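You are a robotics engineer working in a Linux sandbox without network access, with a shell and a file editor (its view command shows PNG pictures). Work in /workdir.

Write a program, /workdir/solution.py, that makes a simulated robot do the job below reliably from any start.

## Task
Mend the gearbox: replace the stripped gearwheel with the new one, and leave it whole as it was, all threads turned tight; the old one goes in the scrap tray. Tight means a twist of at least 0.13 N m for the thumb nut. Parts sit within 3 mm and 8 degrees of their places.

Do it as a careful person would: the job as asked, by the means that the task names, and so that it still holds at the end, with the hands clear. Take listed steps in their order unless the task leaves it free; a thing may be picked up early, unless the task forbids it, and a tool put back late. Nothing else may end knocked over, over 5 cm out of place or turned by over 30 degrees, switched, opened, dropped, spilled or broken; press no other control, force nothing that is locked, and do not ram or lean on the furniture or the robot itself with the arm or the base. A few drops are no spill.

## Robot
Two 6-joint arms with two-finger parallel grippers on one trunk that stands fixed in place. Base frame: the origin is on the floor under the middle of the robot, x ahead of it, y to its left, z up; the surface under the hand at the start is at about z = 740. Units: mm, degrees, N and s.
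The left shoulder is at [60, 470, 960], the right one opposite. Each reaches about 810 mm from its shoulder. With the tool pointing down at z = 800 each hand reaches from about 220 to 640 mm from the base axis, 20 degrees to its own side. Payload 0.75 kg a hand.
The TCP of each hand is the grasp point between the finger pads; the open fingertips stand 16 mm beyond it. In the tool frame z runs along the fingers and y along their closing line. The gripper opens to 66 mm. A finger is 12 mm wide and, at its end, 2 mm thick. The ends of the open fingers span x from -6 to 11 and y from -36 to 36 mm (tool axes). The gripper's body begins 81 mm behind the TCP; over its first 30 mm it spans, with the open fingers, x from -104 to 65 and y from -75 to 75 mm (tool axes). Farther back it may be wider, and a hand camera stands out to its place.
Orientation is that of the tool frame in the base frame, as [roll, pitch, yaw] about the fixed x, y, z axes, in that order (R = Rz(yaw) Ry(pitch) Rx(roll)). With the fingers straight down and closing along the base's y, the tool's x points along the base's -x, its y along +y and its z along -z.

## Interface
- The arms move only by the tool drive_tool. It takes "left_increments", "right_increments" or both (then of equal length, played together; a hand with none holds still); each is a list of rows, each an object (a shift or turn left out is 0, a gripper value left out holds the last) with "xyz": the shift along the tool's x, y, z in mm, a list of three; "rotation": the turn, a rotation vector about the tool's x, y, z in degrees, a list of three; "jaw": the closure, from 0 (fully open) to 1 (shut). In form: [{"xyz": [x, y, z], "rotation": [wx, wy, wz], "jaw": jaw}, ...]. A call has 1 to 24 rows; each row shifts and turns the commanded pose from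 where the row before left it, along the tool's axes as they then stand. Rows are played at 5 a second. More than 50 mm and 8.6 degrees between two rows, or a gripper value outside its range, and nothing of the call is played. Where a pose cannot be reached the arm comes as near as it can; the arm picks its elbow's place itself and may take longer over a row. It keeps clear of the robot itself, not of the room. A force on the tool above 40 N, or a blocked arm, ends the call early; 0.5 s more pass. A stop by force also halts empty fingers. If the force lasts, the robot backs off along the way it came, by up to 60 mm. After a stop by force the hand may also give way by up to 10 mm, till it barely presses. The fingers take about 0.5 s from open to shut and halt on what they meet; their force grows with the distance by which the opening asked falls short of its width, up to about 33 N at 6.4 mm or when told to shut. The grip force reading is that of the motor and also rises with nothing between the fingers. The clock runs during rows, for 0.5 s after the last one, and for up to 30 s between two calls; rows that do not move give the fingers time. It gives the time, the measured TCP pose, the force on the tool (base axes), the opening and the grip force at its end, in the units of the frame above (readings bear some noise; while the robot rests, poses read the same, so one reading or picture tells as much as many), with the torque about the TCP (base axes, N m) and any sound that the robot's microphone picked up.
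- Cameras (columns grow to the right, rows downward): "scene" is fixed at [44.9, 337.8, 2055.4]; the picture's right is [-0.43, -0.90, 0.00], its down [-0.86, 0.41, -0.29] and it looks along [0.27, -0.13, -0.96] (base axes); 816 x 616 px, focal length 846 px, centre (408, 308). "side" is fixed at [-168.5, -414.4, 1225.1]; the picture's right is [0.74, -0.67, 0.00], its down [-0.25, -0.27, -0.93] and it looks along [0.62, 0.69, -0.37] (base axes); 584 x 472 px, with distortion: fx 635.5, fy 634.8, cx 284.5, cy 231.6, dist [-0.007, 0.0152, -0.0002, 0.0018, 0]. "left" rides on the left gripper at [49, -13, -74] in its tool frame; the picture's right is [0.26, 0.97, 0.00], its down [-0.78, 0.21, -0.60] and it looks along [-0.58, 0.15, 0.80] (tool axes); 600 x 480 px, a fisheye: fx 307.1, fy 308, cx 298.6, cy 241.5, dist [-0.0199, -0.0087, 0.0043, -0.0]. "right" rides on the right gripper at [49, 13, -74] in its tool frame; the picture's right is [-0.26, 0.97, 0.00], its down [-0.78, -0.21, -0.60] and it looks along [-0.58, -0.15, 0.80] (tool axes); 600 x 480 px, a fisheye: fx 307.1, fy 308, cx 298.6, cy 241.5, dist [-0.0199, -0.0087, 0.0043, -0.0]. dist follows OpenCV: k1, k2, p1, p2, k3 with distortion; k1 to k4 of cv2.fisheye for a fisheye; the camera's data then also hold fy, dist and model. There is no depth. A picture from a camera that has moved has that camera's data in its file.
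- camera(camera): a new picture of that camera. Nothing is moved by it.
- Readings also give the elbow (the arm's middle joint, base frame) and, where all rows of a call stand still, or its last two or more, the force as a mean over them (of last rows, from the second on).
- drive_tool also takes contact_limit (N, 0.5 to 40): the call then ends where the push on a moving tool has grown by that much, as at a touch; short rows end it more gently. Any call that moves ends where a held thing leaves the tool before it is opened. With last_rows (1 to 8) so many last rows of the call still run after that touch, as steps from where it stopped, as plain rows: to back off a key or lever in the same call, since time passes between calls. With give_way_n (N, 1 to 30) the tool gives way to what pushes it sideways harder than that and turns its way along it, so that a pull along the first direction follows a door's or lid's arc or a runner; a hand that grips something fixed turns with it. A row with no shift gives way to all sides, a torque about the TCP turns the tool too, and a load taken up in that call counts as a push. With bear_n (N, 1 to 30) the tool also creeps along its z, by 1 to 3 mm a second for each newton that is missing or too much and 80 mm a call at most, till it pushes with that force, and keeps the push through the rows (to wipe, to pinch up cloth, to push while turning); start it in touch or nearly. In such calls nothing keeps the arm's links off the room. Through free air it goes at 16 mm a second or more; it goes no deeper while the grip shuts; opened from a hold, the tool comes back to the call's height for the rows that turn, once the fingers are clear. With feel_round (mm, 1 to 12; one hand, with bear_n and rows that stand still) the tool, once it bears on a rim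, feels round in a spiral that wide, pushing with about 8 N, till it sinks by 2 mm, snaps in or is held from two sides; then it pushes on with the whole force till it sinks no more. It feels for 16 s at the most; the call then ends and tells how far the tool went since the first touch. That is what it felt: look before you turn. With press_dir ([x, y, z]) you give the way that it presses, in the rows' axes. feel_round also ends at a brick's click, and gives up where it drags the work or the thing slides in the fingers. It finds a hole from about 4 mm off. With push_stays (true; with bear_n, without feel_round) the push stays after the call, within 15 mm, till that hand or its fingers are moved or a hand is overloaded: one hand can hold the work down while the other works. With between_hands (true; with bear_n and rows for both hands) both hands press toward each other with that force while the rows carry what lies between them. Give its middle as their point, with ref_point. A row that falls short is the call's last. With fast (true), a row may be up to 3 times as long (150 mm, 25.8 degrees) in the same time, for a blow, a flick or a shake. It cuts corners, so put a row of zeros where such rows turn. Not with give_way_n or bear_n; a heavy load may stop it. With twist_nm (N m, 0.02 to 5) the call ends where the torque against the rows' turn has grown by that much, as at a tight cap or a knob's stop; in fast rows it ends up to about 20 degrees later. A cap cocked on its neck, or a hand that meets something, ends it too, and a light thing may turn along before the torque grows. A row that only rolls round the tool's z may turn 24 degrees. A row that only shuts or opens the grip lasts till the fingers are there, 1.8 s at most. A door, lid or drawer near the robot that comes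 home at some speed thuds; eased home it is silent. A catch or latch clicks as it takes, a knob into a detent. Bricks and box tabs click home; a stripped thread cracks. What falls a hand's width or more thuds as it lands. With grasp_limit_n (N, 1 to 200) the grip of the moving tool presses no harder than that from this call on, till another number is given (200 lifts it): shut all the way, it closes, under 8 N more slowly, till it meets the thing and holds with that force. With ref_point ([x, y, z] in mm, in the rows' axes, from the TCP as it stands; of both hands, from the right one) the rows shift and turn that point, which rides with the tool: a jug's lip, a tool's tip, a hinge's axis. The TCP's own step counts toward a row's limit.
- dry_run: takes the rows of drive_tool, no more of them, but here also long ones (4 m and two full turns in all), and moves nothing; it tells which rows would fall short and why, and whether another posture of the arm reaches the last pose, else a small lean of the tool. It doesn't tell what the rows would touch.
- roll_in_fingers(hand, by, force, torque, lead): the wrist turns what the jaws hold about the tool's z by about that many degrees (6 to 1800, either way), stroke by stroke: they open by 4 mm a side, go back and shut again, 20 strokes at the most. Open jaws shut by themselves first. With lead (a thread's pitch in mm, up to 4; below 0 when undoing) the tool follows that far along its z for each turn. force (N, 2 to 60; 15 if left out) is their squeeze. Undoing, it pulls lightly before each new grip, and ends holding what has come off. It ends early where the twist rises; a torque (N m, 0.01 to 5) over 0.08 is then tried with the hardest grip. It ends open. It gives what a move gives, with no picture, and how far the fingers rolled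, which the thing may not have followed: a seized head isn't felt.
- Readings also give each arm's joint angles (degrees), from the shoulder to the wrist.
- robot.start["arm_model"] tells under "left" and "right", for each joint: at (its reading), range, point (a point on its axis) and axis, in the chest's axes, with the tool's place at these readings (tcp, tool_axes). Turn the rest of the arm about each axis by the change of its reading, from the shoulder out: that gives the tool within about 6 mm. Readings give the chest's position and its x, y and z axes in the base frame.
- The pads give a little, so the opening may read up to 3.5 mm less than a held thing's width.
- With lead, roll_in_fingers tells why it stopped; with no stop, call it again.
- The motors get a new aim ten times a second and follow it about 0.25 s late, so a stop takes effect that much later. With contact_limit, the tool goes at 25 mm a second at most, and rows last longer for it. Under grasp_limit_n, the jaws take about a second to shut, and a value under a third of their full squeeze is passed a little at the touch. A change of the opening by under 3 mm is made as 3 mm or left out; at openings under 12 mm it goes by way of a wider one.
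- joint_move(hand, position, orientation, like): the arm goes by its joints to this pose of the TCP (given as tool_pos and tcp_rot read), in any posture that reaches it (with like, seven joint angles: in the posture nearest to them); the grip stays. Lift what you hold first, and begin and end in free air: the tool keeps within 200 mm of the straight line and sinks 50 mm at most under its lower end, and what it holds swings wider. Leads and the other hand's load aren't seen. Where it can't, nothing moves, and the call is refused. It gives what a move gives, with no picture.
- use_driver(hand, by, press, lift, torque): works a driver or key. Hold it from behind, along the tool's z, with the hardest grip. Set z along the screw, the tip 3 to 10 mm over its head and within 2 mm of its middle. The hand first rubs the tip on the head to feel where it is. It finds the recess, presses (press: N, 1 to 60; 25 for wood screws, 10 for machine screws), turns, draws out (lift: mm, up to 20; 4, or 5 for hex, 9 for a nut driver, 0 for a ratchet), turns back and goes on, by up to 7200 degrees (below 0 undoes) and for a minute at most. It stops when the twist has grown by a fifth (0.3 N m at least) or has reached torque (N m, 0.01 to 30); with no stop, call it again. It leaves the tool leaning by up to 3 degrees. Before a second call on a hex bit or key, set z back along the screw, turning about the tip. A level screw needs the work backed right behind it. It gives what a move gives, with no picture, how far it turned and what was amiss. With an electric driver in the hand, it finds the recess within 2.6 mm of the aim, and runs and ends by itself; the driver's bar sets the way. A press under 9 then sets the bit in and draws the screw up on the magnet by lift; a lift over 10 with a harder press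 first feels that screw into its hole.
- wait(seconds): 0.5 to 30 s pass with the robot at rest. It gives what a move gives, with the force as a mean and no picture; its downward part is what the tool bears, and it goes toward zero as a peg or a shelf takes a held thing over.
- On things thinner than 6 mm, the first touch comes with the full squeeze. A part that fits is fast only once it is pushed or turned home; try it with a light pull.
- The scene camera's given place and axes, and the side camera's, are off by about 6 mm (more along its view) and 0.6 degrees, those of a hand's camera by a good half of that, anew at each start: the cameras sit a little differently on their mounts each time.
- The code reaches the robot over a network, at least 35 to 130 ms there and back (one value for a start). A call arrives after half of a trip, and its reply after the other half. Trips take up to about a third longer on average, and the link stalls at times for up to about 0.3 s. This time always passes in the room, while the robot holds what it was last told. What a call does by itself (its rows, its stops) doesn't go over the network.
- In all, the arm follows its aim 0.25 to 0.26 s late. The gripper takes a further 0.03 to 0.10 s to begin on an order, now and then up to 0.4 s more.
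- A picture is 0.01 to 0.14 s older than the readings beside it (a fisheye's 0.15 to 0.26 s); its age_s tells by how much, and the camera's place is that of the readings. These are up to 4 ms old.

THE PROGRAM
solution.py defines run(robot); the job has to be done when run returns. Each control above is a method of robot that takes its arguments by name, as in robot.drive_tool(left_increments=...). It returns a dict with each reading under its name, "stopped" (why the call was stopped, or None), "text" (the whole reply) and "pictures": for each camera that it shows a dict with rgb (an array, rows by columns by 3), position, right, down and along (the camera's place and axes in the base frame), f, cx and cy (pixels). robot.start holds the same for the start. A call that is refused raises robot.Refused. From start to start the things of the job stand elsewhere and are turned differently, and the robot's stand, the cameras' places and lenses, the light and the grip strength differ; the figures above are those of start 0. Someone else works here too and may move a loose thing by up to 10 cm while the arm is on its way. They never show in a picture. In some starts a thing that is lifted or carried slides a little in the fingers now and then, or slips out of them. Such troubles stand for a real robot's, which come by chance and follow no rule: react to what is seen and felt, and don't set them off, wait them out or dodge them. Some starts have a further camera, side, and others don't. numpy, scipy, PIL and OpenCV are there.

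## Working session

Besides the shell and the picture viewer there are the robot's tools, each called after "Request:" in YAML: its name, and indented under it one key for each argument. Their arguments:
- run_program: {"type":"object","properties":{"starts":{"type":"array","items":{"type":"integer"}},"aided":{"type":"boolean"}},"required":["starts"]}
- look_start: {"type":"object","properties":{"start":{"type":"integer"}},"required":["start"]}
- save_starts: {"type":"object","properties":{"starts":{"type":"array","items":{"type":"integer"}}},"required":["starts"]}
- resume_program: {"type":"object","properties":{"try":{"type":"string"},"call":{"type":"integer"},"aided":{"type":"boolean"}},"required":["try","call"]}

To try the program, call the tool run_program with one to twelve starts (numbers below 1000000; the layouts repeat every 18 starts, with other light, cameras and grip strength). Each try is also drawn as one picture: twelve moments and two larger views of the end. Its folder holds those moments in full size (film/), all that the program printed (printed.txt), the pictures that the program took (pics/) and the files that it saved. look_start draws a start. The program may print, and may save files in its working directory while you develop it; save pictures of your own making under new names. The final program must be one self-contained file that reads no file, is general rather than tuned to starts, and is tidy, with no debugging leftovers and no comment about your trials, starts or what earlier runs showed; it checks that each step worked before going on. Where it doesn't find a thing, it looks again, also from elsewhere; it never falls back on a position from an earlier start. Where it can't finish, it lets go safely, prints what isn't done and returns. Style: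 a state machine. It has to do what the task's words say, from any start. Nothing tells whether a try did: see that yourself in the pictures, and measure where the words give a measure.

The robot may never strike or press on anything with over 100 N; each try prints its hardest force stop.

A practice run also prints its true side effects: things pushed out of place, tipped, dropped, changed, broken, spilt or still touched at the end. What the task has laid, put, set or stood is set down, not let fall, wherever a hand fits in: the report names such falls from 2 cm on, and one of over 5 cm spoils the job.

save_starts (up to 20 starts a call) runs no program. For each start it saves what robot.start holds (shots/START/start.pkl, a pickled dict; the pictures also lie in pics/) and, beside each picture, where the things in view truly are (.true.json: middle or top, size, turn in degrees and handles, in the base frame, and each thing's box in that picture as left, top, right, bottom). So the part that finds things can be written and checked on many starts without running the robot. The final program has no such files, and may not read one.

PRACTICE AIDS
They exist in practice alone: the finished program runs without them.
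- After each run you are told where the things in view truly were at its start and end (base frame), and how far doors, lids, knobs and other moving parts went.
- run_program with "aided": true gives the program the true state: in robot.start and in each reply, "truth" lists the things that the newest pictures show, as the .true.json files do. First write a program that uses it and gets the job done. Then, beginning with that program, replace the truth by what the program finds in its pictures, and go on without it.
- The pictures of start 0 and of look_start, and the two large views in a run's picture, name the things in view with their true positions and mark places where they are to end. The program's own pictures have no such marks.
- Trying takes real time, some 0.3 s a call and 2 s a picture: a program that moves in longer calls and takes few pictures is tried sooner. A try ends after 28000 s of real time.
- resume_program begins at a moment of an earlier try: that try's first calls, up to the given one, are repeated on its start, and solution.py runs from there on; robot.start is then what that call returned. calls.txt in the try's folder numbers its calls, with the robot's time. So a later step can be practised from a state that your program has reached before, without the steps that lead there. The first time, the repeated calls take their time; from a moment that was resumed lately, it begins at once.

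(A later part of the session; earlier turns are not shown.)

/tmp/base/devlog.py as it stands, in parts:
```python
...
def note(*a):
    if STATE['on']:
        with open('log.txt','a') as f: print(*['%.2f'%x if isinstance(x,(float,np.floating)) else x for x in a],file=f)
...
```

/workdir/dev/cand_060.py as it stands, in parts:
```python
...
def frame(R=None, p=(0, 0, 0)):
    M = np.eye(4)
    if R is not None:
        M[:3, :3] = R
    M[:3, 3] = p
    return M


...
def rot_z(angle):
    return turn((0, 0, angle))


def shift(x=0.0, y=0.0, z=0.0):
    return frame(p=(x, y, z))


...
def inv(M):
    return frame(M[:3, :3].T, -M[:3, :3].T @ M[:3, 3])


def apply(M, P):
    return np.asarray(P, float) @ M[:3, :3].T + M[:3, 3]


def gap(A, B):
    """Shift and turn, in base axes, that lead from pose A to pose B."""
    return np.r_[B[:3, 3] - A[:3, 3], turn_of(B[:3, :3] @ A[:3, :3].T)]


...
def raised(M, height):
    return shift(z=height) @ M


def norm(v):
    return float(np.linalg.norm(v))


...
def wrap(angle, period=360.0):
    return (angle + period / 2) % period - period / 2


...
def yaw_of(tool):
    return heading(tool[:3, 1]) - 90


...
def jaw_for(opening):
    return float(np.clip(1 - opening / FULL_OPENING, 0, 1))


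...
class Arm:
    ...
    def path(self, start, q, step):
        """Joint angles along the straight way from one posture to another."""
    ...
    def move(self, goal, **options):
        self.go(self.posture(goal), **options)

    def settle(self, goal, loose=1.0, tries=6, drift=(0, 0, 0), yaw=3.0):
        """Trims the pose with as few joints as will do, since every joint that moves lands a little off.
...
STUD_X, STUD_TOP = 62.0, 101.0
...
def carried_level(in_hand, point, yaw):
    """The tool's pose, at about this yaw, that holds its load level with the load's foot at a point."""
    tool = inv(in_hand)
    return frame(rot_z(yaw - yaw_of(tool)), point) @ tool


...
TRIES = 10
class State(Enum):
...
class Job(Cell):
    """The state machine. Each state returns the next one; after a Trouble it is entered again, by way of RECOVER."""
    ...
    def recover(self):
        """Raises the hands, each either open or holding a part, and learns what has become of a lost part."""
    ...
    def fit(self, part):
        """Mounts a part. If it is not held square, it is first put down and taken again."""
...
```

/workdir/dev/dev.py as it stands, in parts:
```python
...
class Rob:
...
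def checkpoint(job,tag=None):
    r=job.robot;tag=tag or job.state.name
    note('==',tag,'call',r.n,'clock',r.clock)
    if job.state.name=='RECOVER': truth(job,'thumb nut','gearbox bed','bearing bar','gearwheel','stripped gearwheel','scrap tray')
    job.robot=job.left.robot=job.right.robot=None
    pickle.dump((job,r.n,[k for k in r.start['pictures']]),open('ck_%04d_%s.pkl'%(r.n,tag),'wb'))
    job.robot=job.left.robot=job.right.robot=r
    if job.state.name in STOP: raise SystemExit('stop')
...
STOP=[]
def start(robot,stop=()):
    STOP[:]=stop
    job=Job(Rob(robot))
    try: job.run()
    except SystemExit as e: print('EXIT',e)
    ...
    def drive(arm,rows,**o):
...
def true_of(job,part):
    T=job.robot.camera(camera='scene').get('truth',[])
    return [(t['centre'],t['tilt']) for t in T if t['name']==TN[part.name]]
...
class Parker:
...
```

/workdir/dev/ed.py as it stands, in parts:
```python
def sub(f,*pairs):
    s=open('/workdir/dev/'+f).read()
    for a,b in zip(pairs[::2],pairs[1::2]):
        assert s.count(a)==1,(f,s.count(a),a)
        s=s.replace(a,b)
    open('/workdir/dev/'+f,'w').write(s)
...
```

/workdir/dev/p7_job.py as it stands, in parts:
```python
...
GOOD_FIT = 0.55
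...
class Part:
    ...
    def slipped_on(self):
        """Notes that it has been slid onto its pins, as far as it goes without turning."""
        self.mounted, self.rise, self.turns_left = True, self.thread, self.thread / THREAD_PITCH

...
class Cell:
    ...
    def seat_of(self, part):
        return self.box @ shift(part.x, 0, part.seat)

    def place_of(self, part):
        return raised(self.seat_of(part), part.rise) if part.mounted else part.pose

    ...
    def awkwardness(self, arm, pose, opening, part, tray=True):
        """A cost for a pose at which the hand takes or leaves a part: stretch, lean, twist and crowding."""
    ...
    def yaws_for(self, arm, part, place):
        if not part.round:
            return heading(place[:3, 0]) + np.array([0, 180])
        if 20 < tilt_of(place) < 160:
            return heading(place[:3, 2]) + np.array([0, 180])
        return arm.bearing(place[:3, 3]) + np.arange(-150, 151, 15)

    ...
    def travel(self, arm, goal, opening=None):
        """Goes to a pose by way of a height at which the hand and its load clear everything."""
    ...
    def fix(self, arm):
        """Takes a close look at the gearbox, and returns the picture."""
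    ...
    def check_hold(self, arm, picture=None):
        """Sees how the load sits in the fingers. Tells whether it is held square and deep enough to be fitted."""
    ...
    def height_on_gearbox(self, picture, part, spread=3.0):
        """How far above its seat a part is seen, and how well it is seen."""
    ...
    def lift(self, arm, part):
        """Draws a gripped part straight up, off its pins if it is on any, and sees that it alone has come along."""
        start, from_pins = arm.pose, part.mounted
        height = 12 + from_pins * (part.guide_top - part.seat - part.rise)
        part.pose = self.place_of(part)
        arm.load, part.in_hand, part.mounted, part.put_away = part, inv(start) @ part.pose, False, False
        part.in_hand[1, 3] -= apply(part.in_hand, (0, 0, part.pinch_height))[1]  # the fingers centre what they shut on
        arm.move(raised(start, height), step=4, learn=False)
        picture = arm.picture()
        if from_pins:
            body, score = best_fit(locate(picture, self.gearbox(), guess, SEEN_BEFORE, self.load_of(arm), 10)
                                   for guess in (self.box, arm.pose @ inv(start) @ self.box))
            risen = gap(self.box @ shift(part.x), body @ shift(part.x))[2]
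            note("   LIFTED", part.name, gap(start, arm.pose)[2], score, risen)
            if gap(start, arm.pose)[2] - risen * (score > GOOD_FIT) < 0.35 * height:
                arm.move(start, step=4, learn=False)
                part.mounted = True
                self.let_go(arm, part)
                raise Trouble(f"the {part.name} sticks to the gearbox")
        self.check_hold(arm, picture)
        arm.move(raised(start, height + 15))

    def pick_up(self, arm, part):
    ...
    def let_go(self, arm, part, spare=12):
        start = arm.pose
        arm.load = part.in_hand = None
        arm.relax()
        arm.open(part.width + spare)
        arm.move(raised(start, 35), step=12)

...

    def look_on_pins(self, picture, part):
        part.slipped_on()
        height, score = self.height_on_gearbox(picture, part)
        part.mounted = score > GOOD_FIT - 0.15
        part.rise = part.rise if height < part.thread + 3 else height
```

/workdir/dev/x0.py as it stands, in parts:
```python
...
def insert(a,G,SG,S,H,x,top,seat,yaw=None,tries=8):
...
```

View /tmp/a.png

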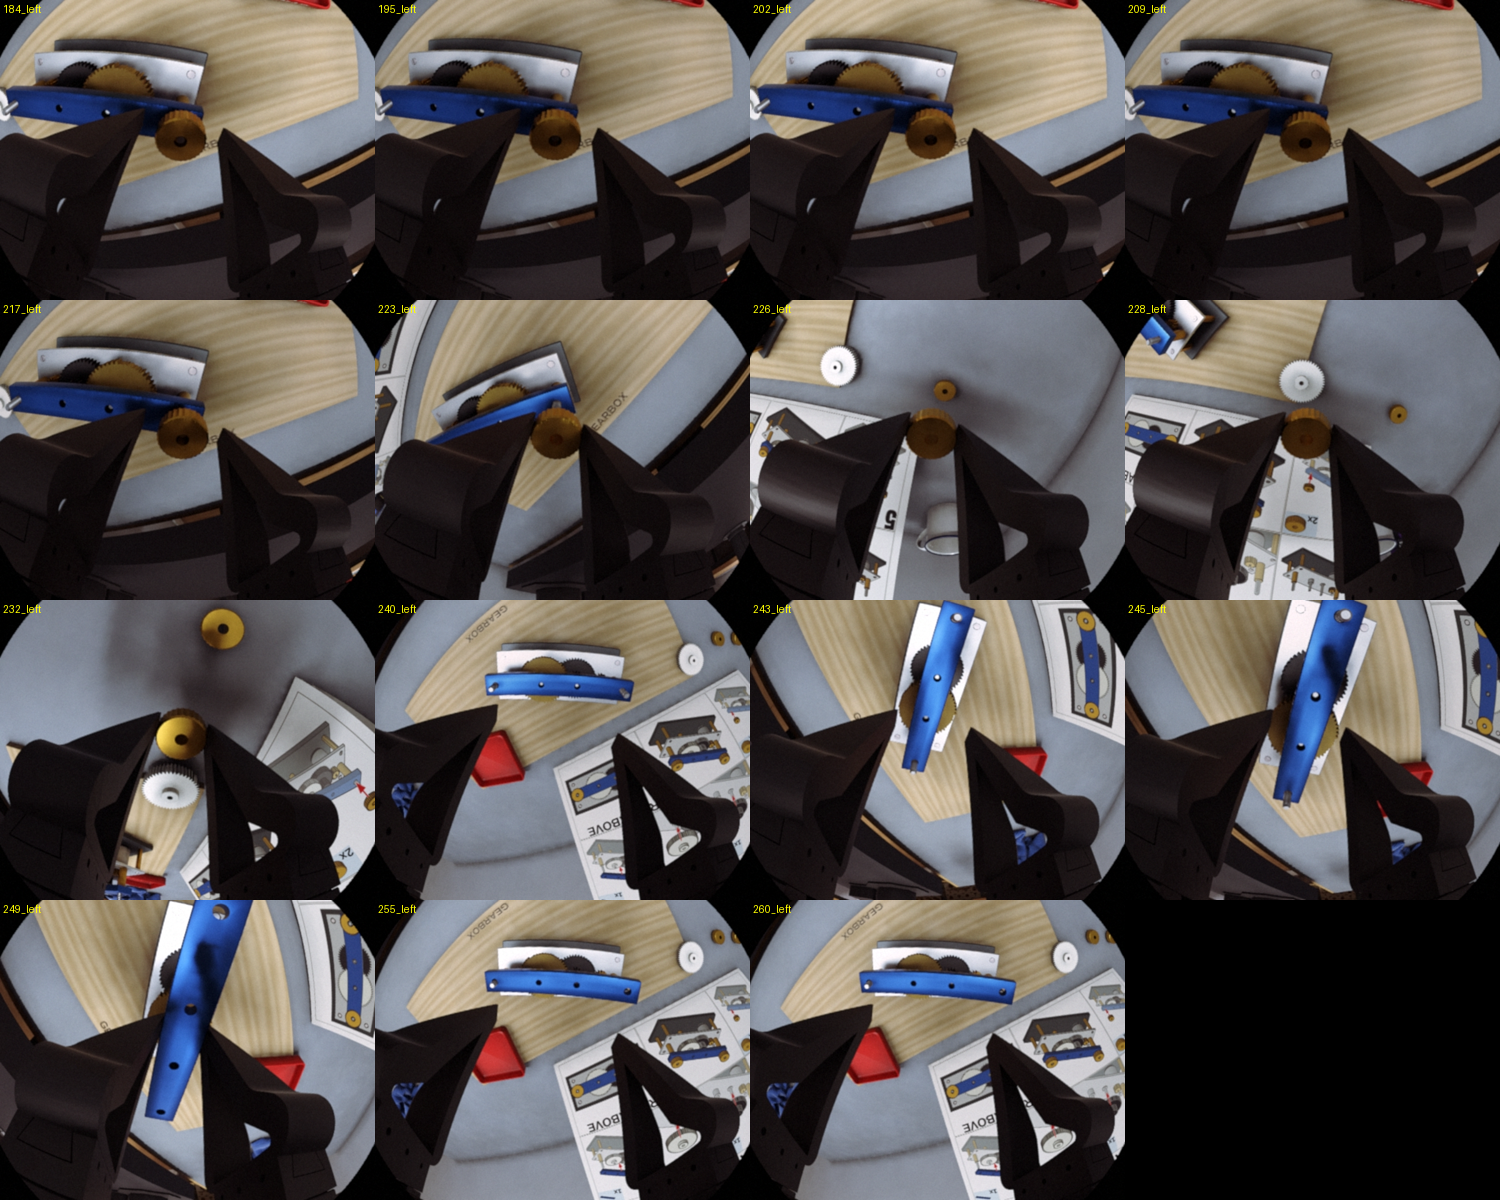

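```bash
cd /workdir/dev; cat ed.py; cat devlog.py; cat p3_arm.py
```

```text
def sub(f,*pairs):
    s=open('/workdir/dev/'+f).read()
    for a,b in zip(pairs[::2],pairs[1::2]):
        assert s.count(a)==1,(f,s.count(a),a)
        s=s.replace(a,b)
    open('/workdir/dev/'+f,'w').write(s)
def between(f,a,b,new):
    s=open('/workdir/dev/'+f).read();assert s.count(a)==1,(a,s.count(a));i=s.index(a);j=s.index(b,i+1) if b else len(s)
    open('/workdir/dev/'+f,'w').write(s[:i]+new+s[j:])
import numpy as np,pickle,os
np.set_printoptions(precision=2,suppress=True,linewidth=200)
STATE=dict(n=0,on=True,keep=True)
def note(*a):
    if STATE['on']:
        with open('log.txt','a') as f: print(*['%.2f'%x if isinstance(x,(float,np.floating)) else x for x in a],file=f)
def snap(tag,picture,arm=None,**kw):
    if not STATE['keep']: return
    import cv2
    STATE['n']+=1;os.makedirs('shots',exist_ok=True);p=picture
    d=dict(tag=tag,png=cv2.imencode('.png',p.rgb)[1],focal=p.focal,centre=p.centre,dist=p.dist,fisheye=p.fisheye,pose=p.pose,**kw)
    if arm is not None: d.update(mount=arm.mount,opening=arm.opening,read=arm.read,joints=arm.joints,offsets=arm.offsets.copy(),side=arm.side)
    pickle.dump(d,open('shots/%03d_%s.pkl'%(STATE['n'],tag),'wb'))
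def record(arm,before,q,ways,step,learn):
    with open('moves.pkl','ab') as f: pickle.dump(dict(side=arm.side,before=before,q=q,after=arm.joints,way=ways[-1],n=len(ways),step=step,learn=learn,edge=arm.breakaway.copy(),load=arm.load and arm.load.name,reach=arm.reach(arm.read[:3,3]),err=(arm.read-arm.forward(q)[0])[:3,3]),f)
def TRUTH(): return STATE.get('truth')
from p2_vision import *
import itertools
# ------------------------------------------------------------------ arms

JOINTS = [0, 1, 3, 4, 5, 6]
ROLL_RANGE = 174.0
ROLL_RUN_UP = 1.5  # the roll sticks too hard for smaller steps, so it backs off first
FULL_OPENING = 66.0
EASY_SPAN = 575.0  # from shoulder to wrist; an arm that is stretched farther steers badly
# Degrees by which a joint's command must lead it before it moves down (first row) or up (second row).
BREAKAWAY = np.array([[-0.11, -1.85, -0.8, -0.17, -0.17, -0.15],
                      [0.11, -0.35, -0.25, 0.17, 0.17, 0.15]])
LANDING_SCATTER = np.array([0.07, 0.17, 0.17, 0.1, 0.14, 0.1])
ROLL_FRICTION = 0.05  # N m
OFFSET_SPREAD = np.array([0.3, 0.5, 0.5, 2.0, 2.0, 0.1])
TOLERANCE = np.array([0.6, 0.6, 1.4, 0.8, 0.8])


class Trouble(Exception):
    """A step has not worked. `go_back` names an earlier one that has to be done again."""

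    def __init__(self, message, go_back=None):
        super().__init__(message)
        self.go_back = go_back


def row_step(row):
    return frame(turn(row.get("rotation", (0, 0, 0))), row.get("xyz", (0, 0, 0)))


def rows_through(aim, poses):
    """The fewest rows of drive_tool that lead from an aim through some poses, rounded as the robot rounds them."""
    rows = []
    for pose in poses:
        start, d = aim, gap(aim, pose)
        count = int(max(norm(d[:3]) / 48, norm(d[3:]) / 8.4)) + 1
        for k in range(1, count + 1):
            step = inv(aim) @ moved(start, d * k / count)
            rows.append({"xyz": step[:3, 3].round(1).tolist(), "rotation": turn_of(step[:3, :3]).round(2).tolist()})
            aim = aim @ row_step(rows[-1])
    return rows


def jaw_for(opening):
    return float(np.clip(1 - opening / FULL_OPENING, 0, 1))


def designed_mount(side):
    """The hand camera in its tool's frame."""
    mirror = 1 if side == "left" else -1
    along, right = unit((-0.5765, 0.153 * mirror, 0.8025)), np.array((0.2565 * mirror, 0.9665, 0))
    right = unit(right - along * (right @ along))
    return frame(np.stack([right, np.cross(along, right), along], 1), (48.3, -12.85 * mirror, -74.05))


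class Arm:
    """One arm. Its joints are soft and stick, so it is steered joint by joint around their friction."""

    def __init__(self, robot, side):
        self.robot, self.side = robot, side
        model = robot.start["arm_model"][side]
        chest = np.array(robot.start["chest position"], float)
        self.zero = np.array(model["at"], float)[JOINTS]
        self.points = np.array(model["point"], float)[JOINTS] + chest
        self.axes = np.array([unit(a) for a in np.array(model["axis"], float)[JOINTS]])
        self.tool = frame(Rotation.from_matrix(np.array(model["tool_axes"]).T).as_matrix(), chest + model["tcp"])
        self.shoulder = self.points[1]
        self.hand_length = (self.tool[:3, 3] - self.points[4]) @ self.tool[:3, 2]
        self.clockwise = np.sign(self.axes[5] @ self.tool[:3, 2])
        self.mount = designed_mount(side)
        self.breakaway = BREAKAWAY.copy()
        self.offsets = np.zeros(6)
        self.roll_known = False
        self.roll_samples = [(2.0, 0.28)]
        self.load = None
        self.take(robot.start)
        self.aim = self.read

    def take(self, reply):
        key = self.side + "_"
        self.reply = reply
        self.read = frame(Rotation.from_euler("xyz", reply[key + "tcp_rot"], degrees=True).as_matrix(),
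                          reply[key + "tool_pos"])
        self.joints = self.solve(self.read, np.array(reply[key + "joint angles"], float)[JOINTS])
        self.opening = float(reply[key + "gripper_width"])
        self.torque = float(np.array(reply[key + "moment"]) @ -self.read[:3, 2])

    def forward(self, q):
        """The tool's pose at these joint angles, and its Jacobian."""
        M, axes, points = np.eye(4), [], []
        for axis, point, angle in zip(self.axes, self.points, q - self.zero):
            axes.append(M[:3, :3] @ axis)
            points.append(apply(M, point))
            R = turn(axis * angle)
            M = M @ frame(R, point - R @ point)
        M = M @ self.tool
        axes = np.array(axes)
        return M, np.vstack([np.radians(np.cross(axes, M[:3, 3] - np.array(points))).T, axes.T])

    def solve(self, goal, q):
        q = np.array(q, float)
        for _ in range(40):
            M, J = self.forward(q)
            d = gap(M, goal)
            if np.abs(d).max() < 0.01:
                break
            step = np.linalg.solve(J.T @ J + 0.003 * np.eye(6), J.T @ d)
            q += step * min(1.0, 15 / np.abs(step).max())
            q[2] = max(q[2], 6.0)
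        return q

    def posture(self, goal):
        """Joint readings for a true pose of the tool."""
        q = self.solve(goal, self.joints + self.offsets) - self.offsets
        q[5] = np.clip(wrap(q[5]), -ROLL_RANGE, ROLL_RANGE)
        return q

    @property
    def pose(self):
        """Where the tool truly is, as far as the pictures have told."""
        return self.forward(self.joints + self.offsets)[0]

    def correct(self, seen):
        """Sets the joints' offsets so that the tool has the height and the lean at which it was seen."""
        for _ in range(3):
            M, J = self.forward(self.joints + self.offsets)
            K = J[2:5] * OFFSET_SPREAD
            self.offsets += OFFSET_SPREAD * (K.T @ np.linalg.solve(K @ K.T, gap(M, seen)[2:5]))

    def reach(self, point):
        return norm((np.asarray(point) - self.shoulder)[:2])

    def bearing(self, point):
        return heading(np.asarray(point) - self.shoulder)

    def span(self, pose):
        return norm(apply(pose, (0, 0, -self.hand_length)) - self.shoulder)

    def sync(self):
        """Gives the arm a fresh command where it stands, so that its aim is known."""
        aim = self.command(self.joints, 0)
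        position, angles = aim[:3, 3].round(1), Rotation.from_matrix(aim[:3, :3]).as_euler("xyz", degrees=True).round(1)
        self.aim = frame(Rotation.from_euler("xyz", angles, degrees=True).as_matrix(), position)
        self.take(self.robot.joint_move(hand=self.side, position=position.tolist(), orientation=angles.tolist(),
                                        like=np.insert(self.joints, 2, 0.0).tolist()))

    def drive(self, rows, **options):
        for first in range(0, len(rows), 24):
            part = rows[first:first + 24]
            self.take(self.robot.drive_tool(**{self.side + "_increments": part}, **options))
            for row in part:
                self.aim = self.aim @ row_step(row)
            stopped = self.reply["stopped"]
            if stopped:
                self.sync()
                raise Trouble(f"the {self.side} arm was stopped: {stopped}")

    def command(self, q, way):
        """The aim that holds the joints at q, each about to move down (way -1), up (1) or neither (0)."""
        lead = self.breakaway.mean(0) + way * np.diff(self.breakaway, axis=0)[0] / 2
        lead[1] *= max(0.5, self.reach(self.forward(q)[0][:3, 3]) / 500)
        return self.forward(q + lead)[0]

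    def path(self, start, q, step):
        """Joint angles along the straight way from one posture to another."""
        A, B = self.forward(start)[0], self.forward(q)[0]
        change = q - start
        roll = (change[5] - change[0]) * self.axes[0, 2]
        swing = turn_of(B[:3, :3] @ (A[:3, :3] @ rot_z(roll)).T)
        way = B[:3, 3] - A[:3, 3]
        count = int(max(1, np.ceil(norm(way) / step), np.ceil((abs(roll) + norm(swing)) / 7)))
        postures = [start]
        for t in np.arange(1, count) / count:
            postures.append(self.solve(frame(turn(swing * t) @ A[:3, :3] @ rot_z(roll * t), A[:3, 3] + way * t),
                                       postures[-1]))
        return postures + [q]

    def go(self, q, step=30.0, opening=None, learn=True, run_up=False, start=None):
        """Leads each joint past its friction to q, then eases the command so that nothing creeps.

        The way begins where the arm stands or, so as to keep up a pull, at the posture `start`.
        """
        before = self.joints if start is None else start
        postures = self.path(before, q, step)
        ways = np.clip(np.diff(postures, axis=0) / 0.02, -1, 1)
        aims = [self.command(p, way) for p, way in zip(postures[1:], ways)]
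        if len(ways) > 1:
            aims.insert(0, self.command(before, ways[0]))
        if run_up and 0.02 < abs(q[5] - before[5]) < ROLL_RUN_UP:
            aims.insert(0, self.command(before - ROLL_RUN_UP * np.sign(q - before) * (0, 0, 0, 0, 0, 1), 0))
        aims += [aims[-1], aims[-1], self.command(q, 0)]
        rows = rows_through(self.aim, aims)
        if opening is not None:
            rows[0]["jaw"] = jaw_for(opening)
        self.drive(rows)
        record(self, before, q, ways, step, learn)  # dev
        if learn and np.abs(q - before)[:5].max() < 4:
            for j in np.flatnonzero(np.abs(ways[-1][:5]) == 1):
                self.breakaway[int(ways[-1][j] > 0), j] += np.clip(0.35 * (q - self.joints)[j], -0.15, 0.15)

    def move(self, goal, **options):
        self.go(self.posture(goal), **options)

    def settle(self, goal, loose=1.0, tries=6, drift=(0, 0, 0), yaw=3.0):
        """Trims the pose with as few joints as will do, since every joint that moves lands a little off.

        Before a dip, `drift` is the dip's sideways shift for each mm of height: an error along it does no harm.
        """
        weigh = np.eye(6)
        weigh[:2, 2] = -np.asarray(drift)[:2]
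        weigh /= np.append(TOLERANCE, yaw)[:, None]
        for attempt in range(tries + 1):
            d = weigh @ gap(self.pose, goal)
            if max(norm(d[:2]) / loose, abs(d[2]) / max(loose, 1), norm(d[3:5]) / 1.5, abs(d[5])) < 1.2:
                return True
            if attempt == tries:
                return False
            if np.abs(d).max() > 8:
                self.move(goal, step=10)
                continue
            J = weigh @ self.forward(self.joints + self.offsets)[1]
            choices = []
            for used in itertools.product((0, 1), repeat=6):
                K = J * used
                change = np.linalg.solve(K.T @ K + 0.05 * np.eye(6), K.T @ d)
                choices.append((norm(d - K @ change) ** 2 + norm(K * LANDING_SCATTER) ** 2, used, change))
            self.go(self.joints + min(choices[1:])[2], run_up=True)

    def drift(self, point):
        """How a point that rides with the tool moves for each mm that the shoulder alone raises it."""
        axis = rot_z(self.axes[0, 2] * (self.joints - self.zero)[0]) @ self.axes[1]
        way = np.cross(axis, point - self.shoulder)
        return way / way[2]

    def dip(self, depth):
        """Lowers the tool with the shoulder alone, so that no other joint adds its scatter."""
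        q = self.joints.copy()
        q[1] -= depth / self.forward(q)[1][2, 1]
        self.go(q, step=3.0, learn=False)

    def spin(self, angle, sink=0.0):
        """Rolls the tool about its own axis, clockwise as seen from the wrist.

        With `sink` at 1 the arm is on the point of sinking; with more it presses, by some 5 N for each 1 more.
        """
        count = int(abs(angle) / 21) + 1
        rows = rows_through(self.aim, [self.command(self.joints, np.array((0, -sink, 0, 0, 0, 0)))]) if sink else []
        self.drive(rows + [{"rotation": [0, 0, round(angle / count, 2)]}] * count + [{}])

    def felt_twist(self):
        """The torque on what the fingers have just turned.

        Its reading is noisy and the roll's lag behind its aim is not, so the readings serve to scale the lag.
        """
        lag = self.clockwise * (self.solve(self.aim, self.joints) - self.joints)[5]
        self.roll_samples.append((lag, self.torque))
        lags, torques = np.array(self.roll_samples).T
        return lag * (lags @ torques) / (lags @ lags) - ROLL_FRICTION

    def relax(self):
        self.drive(rows_through(self.aim, [self.command(self.joints, 0)]))

    def open(self, opening):
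        self.drive([{"jaw": jaw_for(opening)}, {}])

    def shut(self, force):
        self.drive([{"jaw": 1.0}, {}], grasp_limit_n=force)

    def picture(self):
        picture = Picture(self.robot.camera(camera=self.side)["pictures"][self.side])
        picture.pose = self.pose @ self.mount
        mask_fingers(picture, self.mount, self.opening)
        return picture

    def calibrate(self):
        """Measures how the camera sits on its mount, by the fingers at two openings."""
        views = []
        for opening in (30, FULL_OPENING):
            self.open(opening)
            self.drive([{}, {}])
            views.append((Picture(self.robot.camera(camera=self.side)["pictures"][self.side]), self.opening))
        self.mount, score = fit_mount(views, designed_mount(self.side))
        note("mount", self.side, score, gap(designed_mount(self.side), self.mount))
        if score < 0.6:
            raise Trouble(f"the {self.side} hand's camera does not make out its fingers")
```

```bash
cd /workdir; for r in 048 045 044 059; do cat runs/${r}_*/log*.txt 2>/dev/null | grep -a "height bearing" | awk '{print $(NF-1), $NF}' | tr '\n' ';'; echo; done; ls runs/059_*|head -20
```

```text
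0.34 0.85;-0.04 0.82;0.40 0.83;0.27 0.81;1.11 0.83;-0.04 0.81;-0.13 0.80;-0.49 0.80;0.12 0.85;0.77 0.86;0.41 0.82;
0.08 0.83;-0.09 0.82;0.20 0.85;0.13 0.83;-0.03 0.80;-0.03 0.75;0.00 0.80;0.32 0.83;0.45 0.85;0.34 0.80;0.52 0.82;0.59 0.85;
0.35 0.82;0.28 0.78;0.15 0.82;0.90 0.85;0.59 0.81;0.59 0.85;-0.69 0.81;0.69 0.85;0.20 0.79;0.29 0.82;0.21 0.86;

runs/059_start0:
calls.txt
ck_0000_GET_READY.pkl
ck_0016_SURVEY.pkl
ck_0027_DRAW_NEAR.pkl
ck_0027_REMOVE_NUTS.pkl
ck_0174_REMOVE_BAR.pkl
ck_0190_D0.pkl
ck_0190_REMOVE_BAR.pkl
ck_0239_D1.pkl
ck_0239_REMOVE_BAR.pkl
ck_0286_D2.pkl
ck_0286_REMOVE_BAR.pkl
ck_0343_D4.pkl
ck_0343_REMOVE_BAR.pkl
ck_0403_D5.pkl
ck_0403_REMOVE_BAR.pkl
film
film.png
log.txt
```

```bash
cd /workdir/dev; cat > /tmp/e.py <<'EOF'
import sys;sys.path.insert(0,'/workdir/dev')
from ed import *
sub('p7_job.py',
'''    def look_on_pins(self, picture, part):
        part.slipped_on()
        height, score = self.height_on_gearbox(picture, part)
        part.mounted = score > GOOD_FIT - 0.15
        part.rise = part.rise if height < part.thread + 3 else height
''',
'''    def look_on_pins(self, picture, part):
        """Learns whether a part that was let go over its pins is on them. A bar that is not quite down may hang aslant."""
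        part.slipped_on()
        height, score = self.height_on_gearbox(picture, part)
        part.rise = part.rise if height < part.thread + 3 else height
        if part.round:
            part.mounted = score > GOOD_FIT - 0.15
        else:
            part.mounted = part.in_place and score > GOOD_FIT + 0.08
            part.fallen = not part.mounted
''',
'''        start, from_pins = arm.pose, part.mounted
        height = 12 + from_pins * (part.guide_top - part.seat - part.rise)
        part.pose = self.place_of(part)
''',
'''        start, mounted, part.pose = arm.pose, part.mounted, self.place_of(part)
        off_seat = gap(self.seat_of(part), part.pose)
        from_pins = norm(off_seat[:2]) < 70 - 55 * part.round and off_seat[2] > -8
        height = 12 + from_pins * (part.guide_top - part.seat - part.rise * mounted)
''',
'''                part.mounted = True
                self.let_go(arm, part)
''',
'''                part.mounted = mounted
                self.let_go(arm, part)
''')
EOF
python /tmp/e.py
cat >> dev.py <<'EOF'
# ---- dropping parts just over their pins
def hangs(robot,plan,seed=0):
    STOP[:]=['REMOVE_BAR'];job=Job(Rob(robot));rng=np.random.default_rng(int(abs(robot.start['left_tool_pos'][0]*10))+seed)
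    try: job.run()
    except SystemExit: pass
    STOP[:]=[];L=job.left;easy=0
    def do(step):
        job.troubles.clear();job.step=State.REMOVE_BAR;job.remove_bar=step;job.run();del job.remove_bar
        return max(job.troubles.values(),default=0)<TRIES
    for k,name in enumerate(plan):
        if name=='scrap':
            job.state=State.SCRAP_GEAR;STOP[:]=['FIT_GEAR']
            try: job.run()
            except SystemExit: pass
            STOP[:]=[];continue
        if name in('fitbar','fitgear'):
            job.state=State.REMOVE_BAR
            if not do(Fitter(job,job.bar if name=='fitbar' else job.new_gear)): return
            continue
        part=dict(bar=job.bar,nut=job.nuts[0],nut2=job.nuts[1],gear=job.new_gear,old=job.old_gear)[name]
        try:
            job.pick_up(L,part);job.check_hold(L)
            seat=job.seat_of(part)
            yaw=min((job.awkwardness(L,carried_level(part.in_hand,seat[:3,3],y),part.width+10,part),y) for y in job.yaws_for(L,part,seat))[1]
            def holding(h,dx=0,dy=0,dyaw=0):
                if part.round: return carried_level(part.in_hand,apply(job.box,(part.x+dx,dy,h)),yaw)
                end=rng.choice((-1,1))*STUD_X
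                poses=[job.box@shift(end+dx,dy,h)@frame(rot_z(dyaw))@shift(-end)@frame(rot_z(e))@inv(part.in_hand) for e in(0,180)]
                return min(poses,key=lambda pose:abs(wrap(yaw_of(pose)-yaw)))
            if part.round: job.travel(L,holding(STUD_TOP+30))
            else: job.travel(L,holding(STUD_TOP+30,0,24))
            job.check_hold(L,job.fix(L))
            s=rng.choice((0.5,1.5,3)) if part.round else 0.4
            goal=holding(part.guide_top+rng.uniform(3,14),*rng.normal(0,s,2),rng.normal(0,1.3))
            L.move(goal,step=10);L.settle(goal,1.0,4,yaw=0.5)
            L.drive([{'jaw':jaw_for(part.width+8)},{},{},{}]);L.move(raised(L.pose,40));L.drive([{'jaw':1.0},{},{}])
        except Trouble as t:
            note('TROUBLE before drop',t);print('before drop:',t);job.recover();continue
        job.checkpoint('D%d'%k);n=job.robot.n
        before=true_of(job,part);note('DROP',part.name,gap(seat,goal@part.in_hand),before)
        job.state=State.RECOVER;ok=do(Parker(job,part))
        after=true_of(job,part);note('RESULT',after)
        print(k,name,[(b[0][2],b[1]) for b in before],'->',[(b[0][2],b[1]) for b in after],job.robot.n-n,'calls','' if ok else 'LOST')
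        if not ok: return
class Fitter(Parker):
    def __call__(s): s.job.fit(s.part);return State.DONE
EOF
cat > /workdir/solution.py <<'EOF'
import sys;sys.path.insert(0,'/workdir/dev')
import dev
def run(robot): dev.hangs(robot,['bar']*8)
EOF
python -c "import dev"
```

```text
(no output)
```

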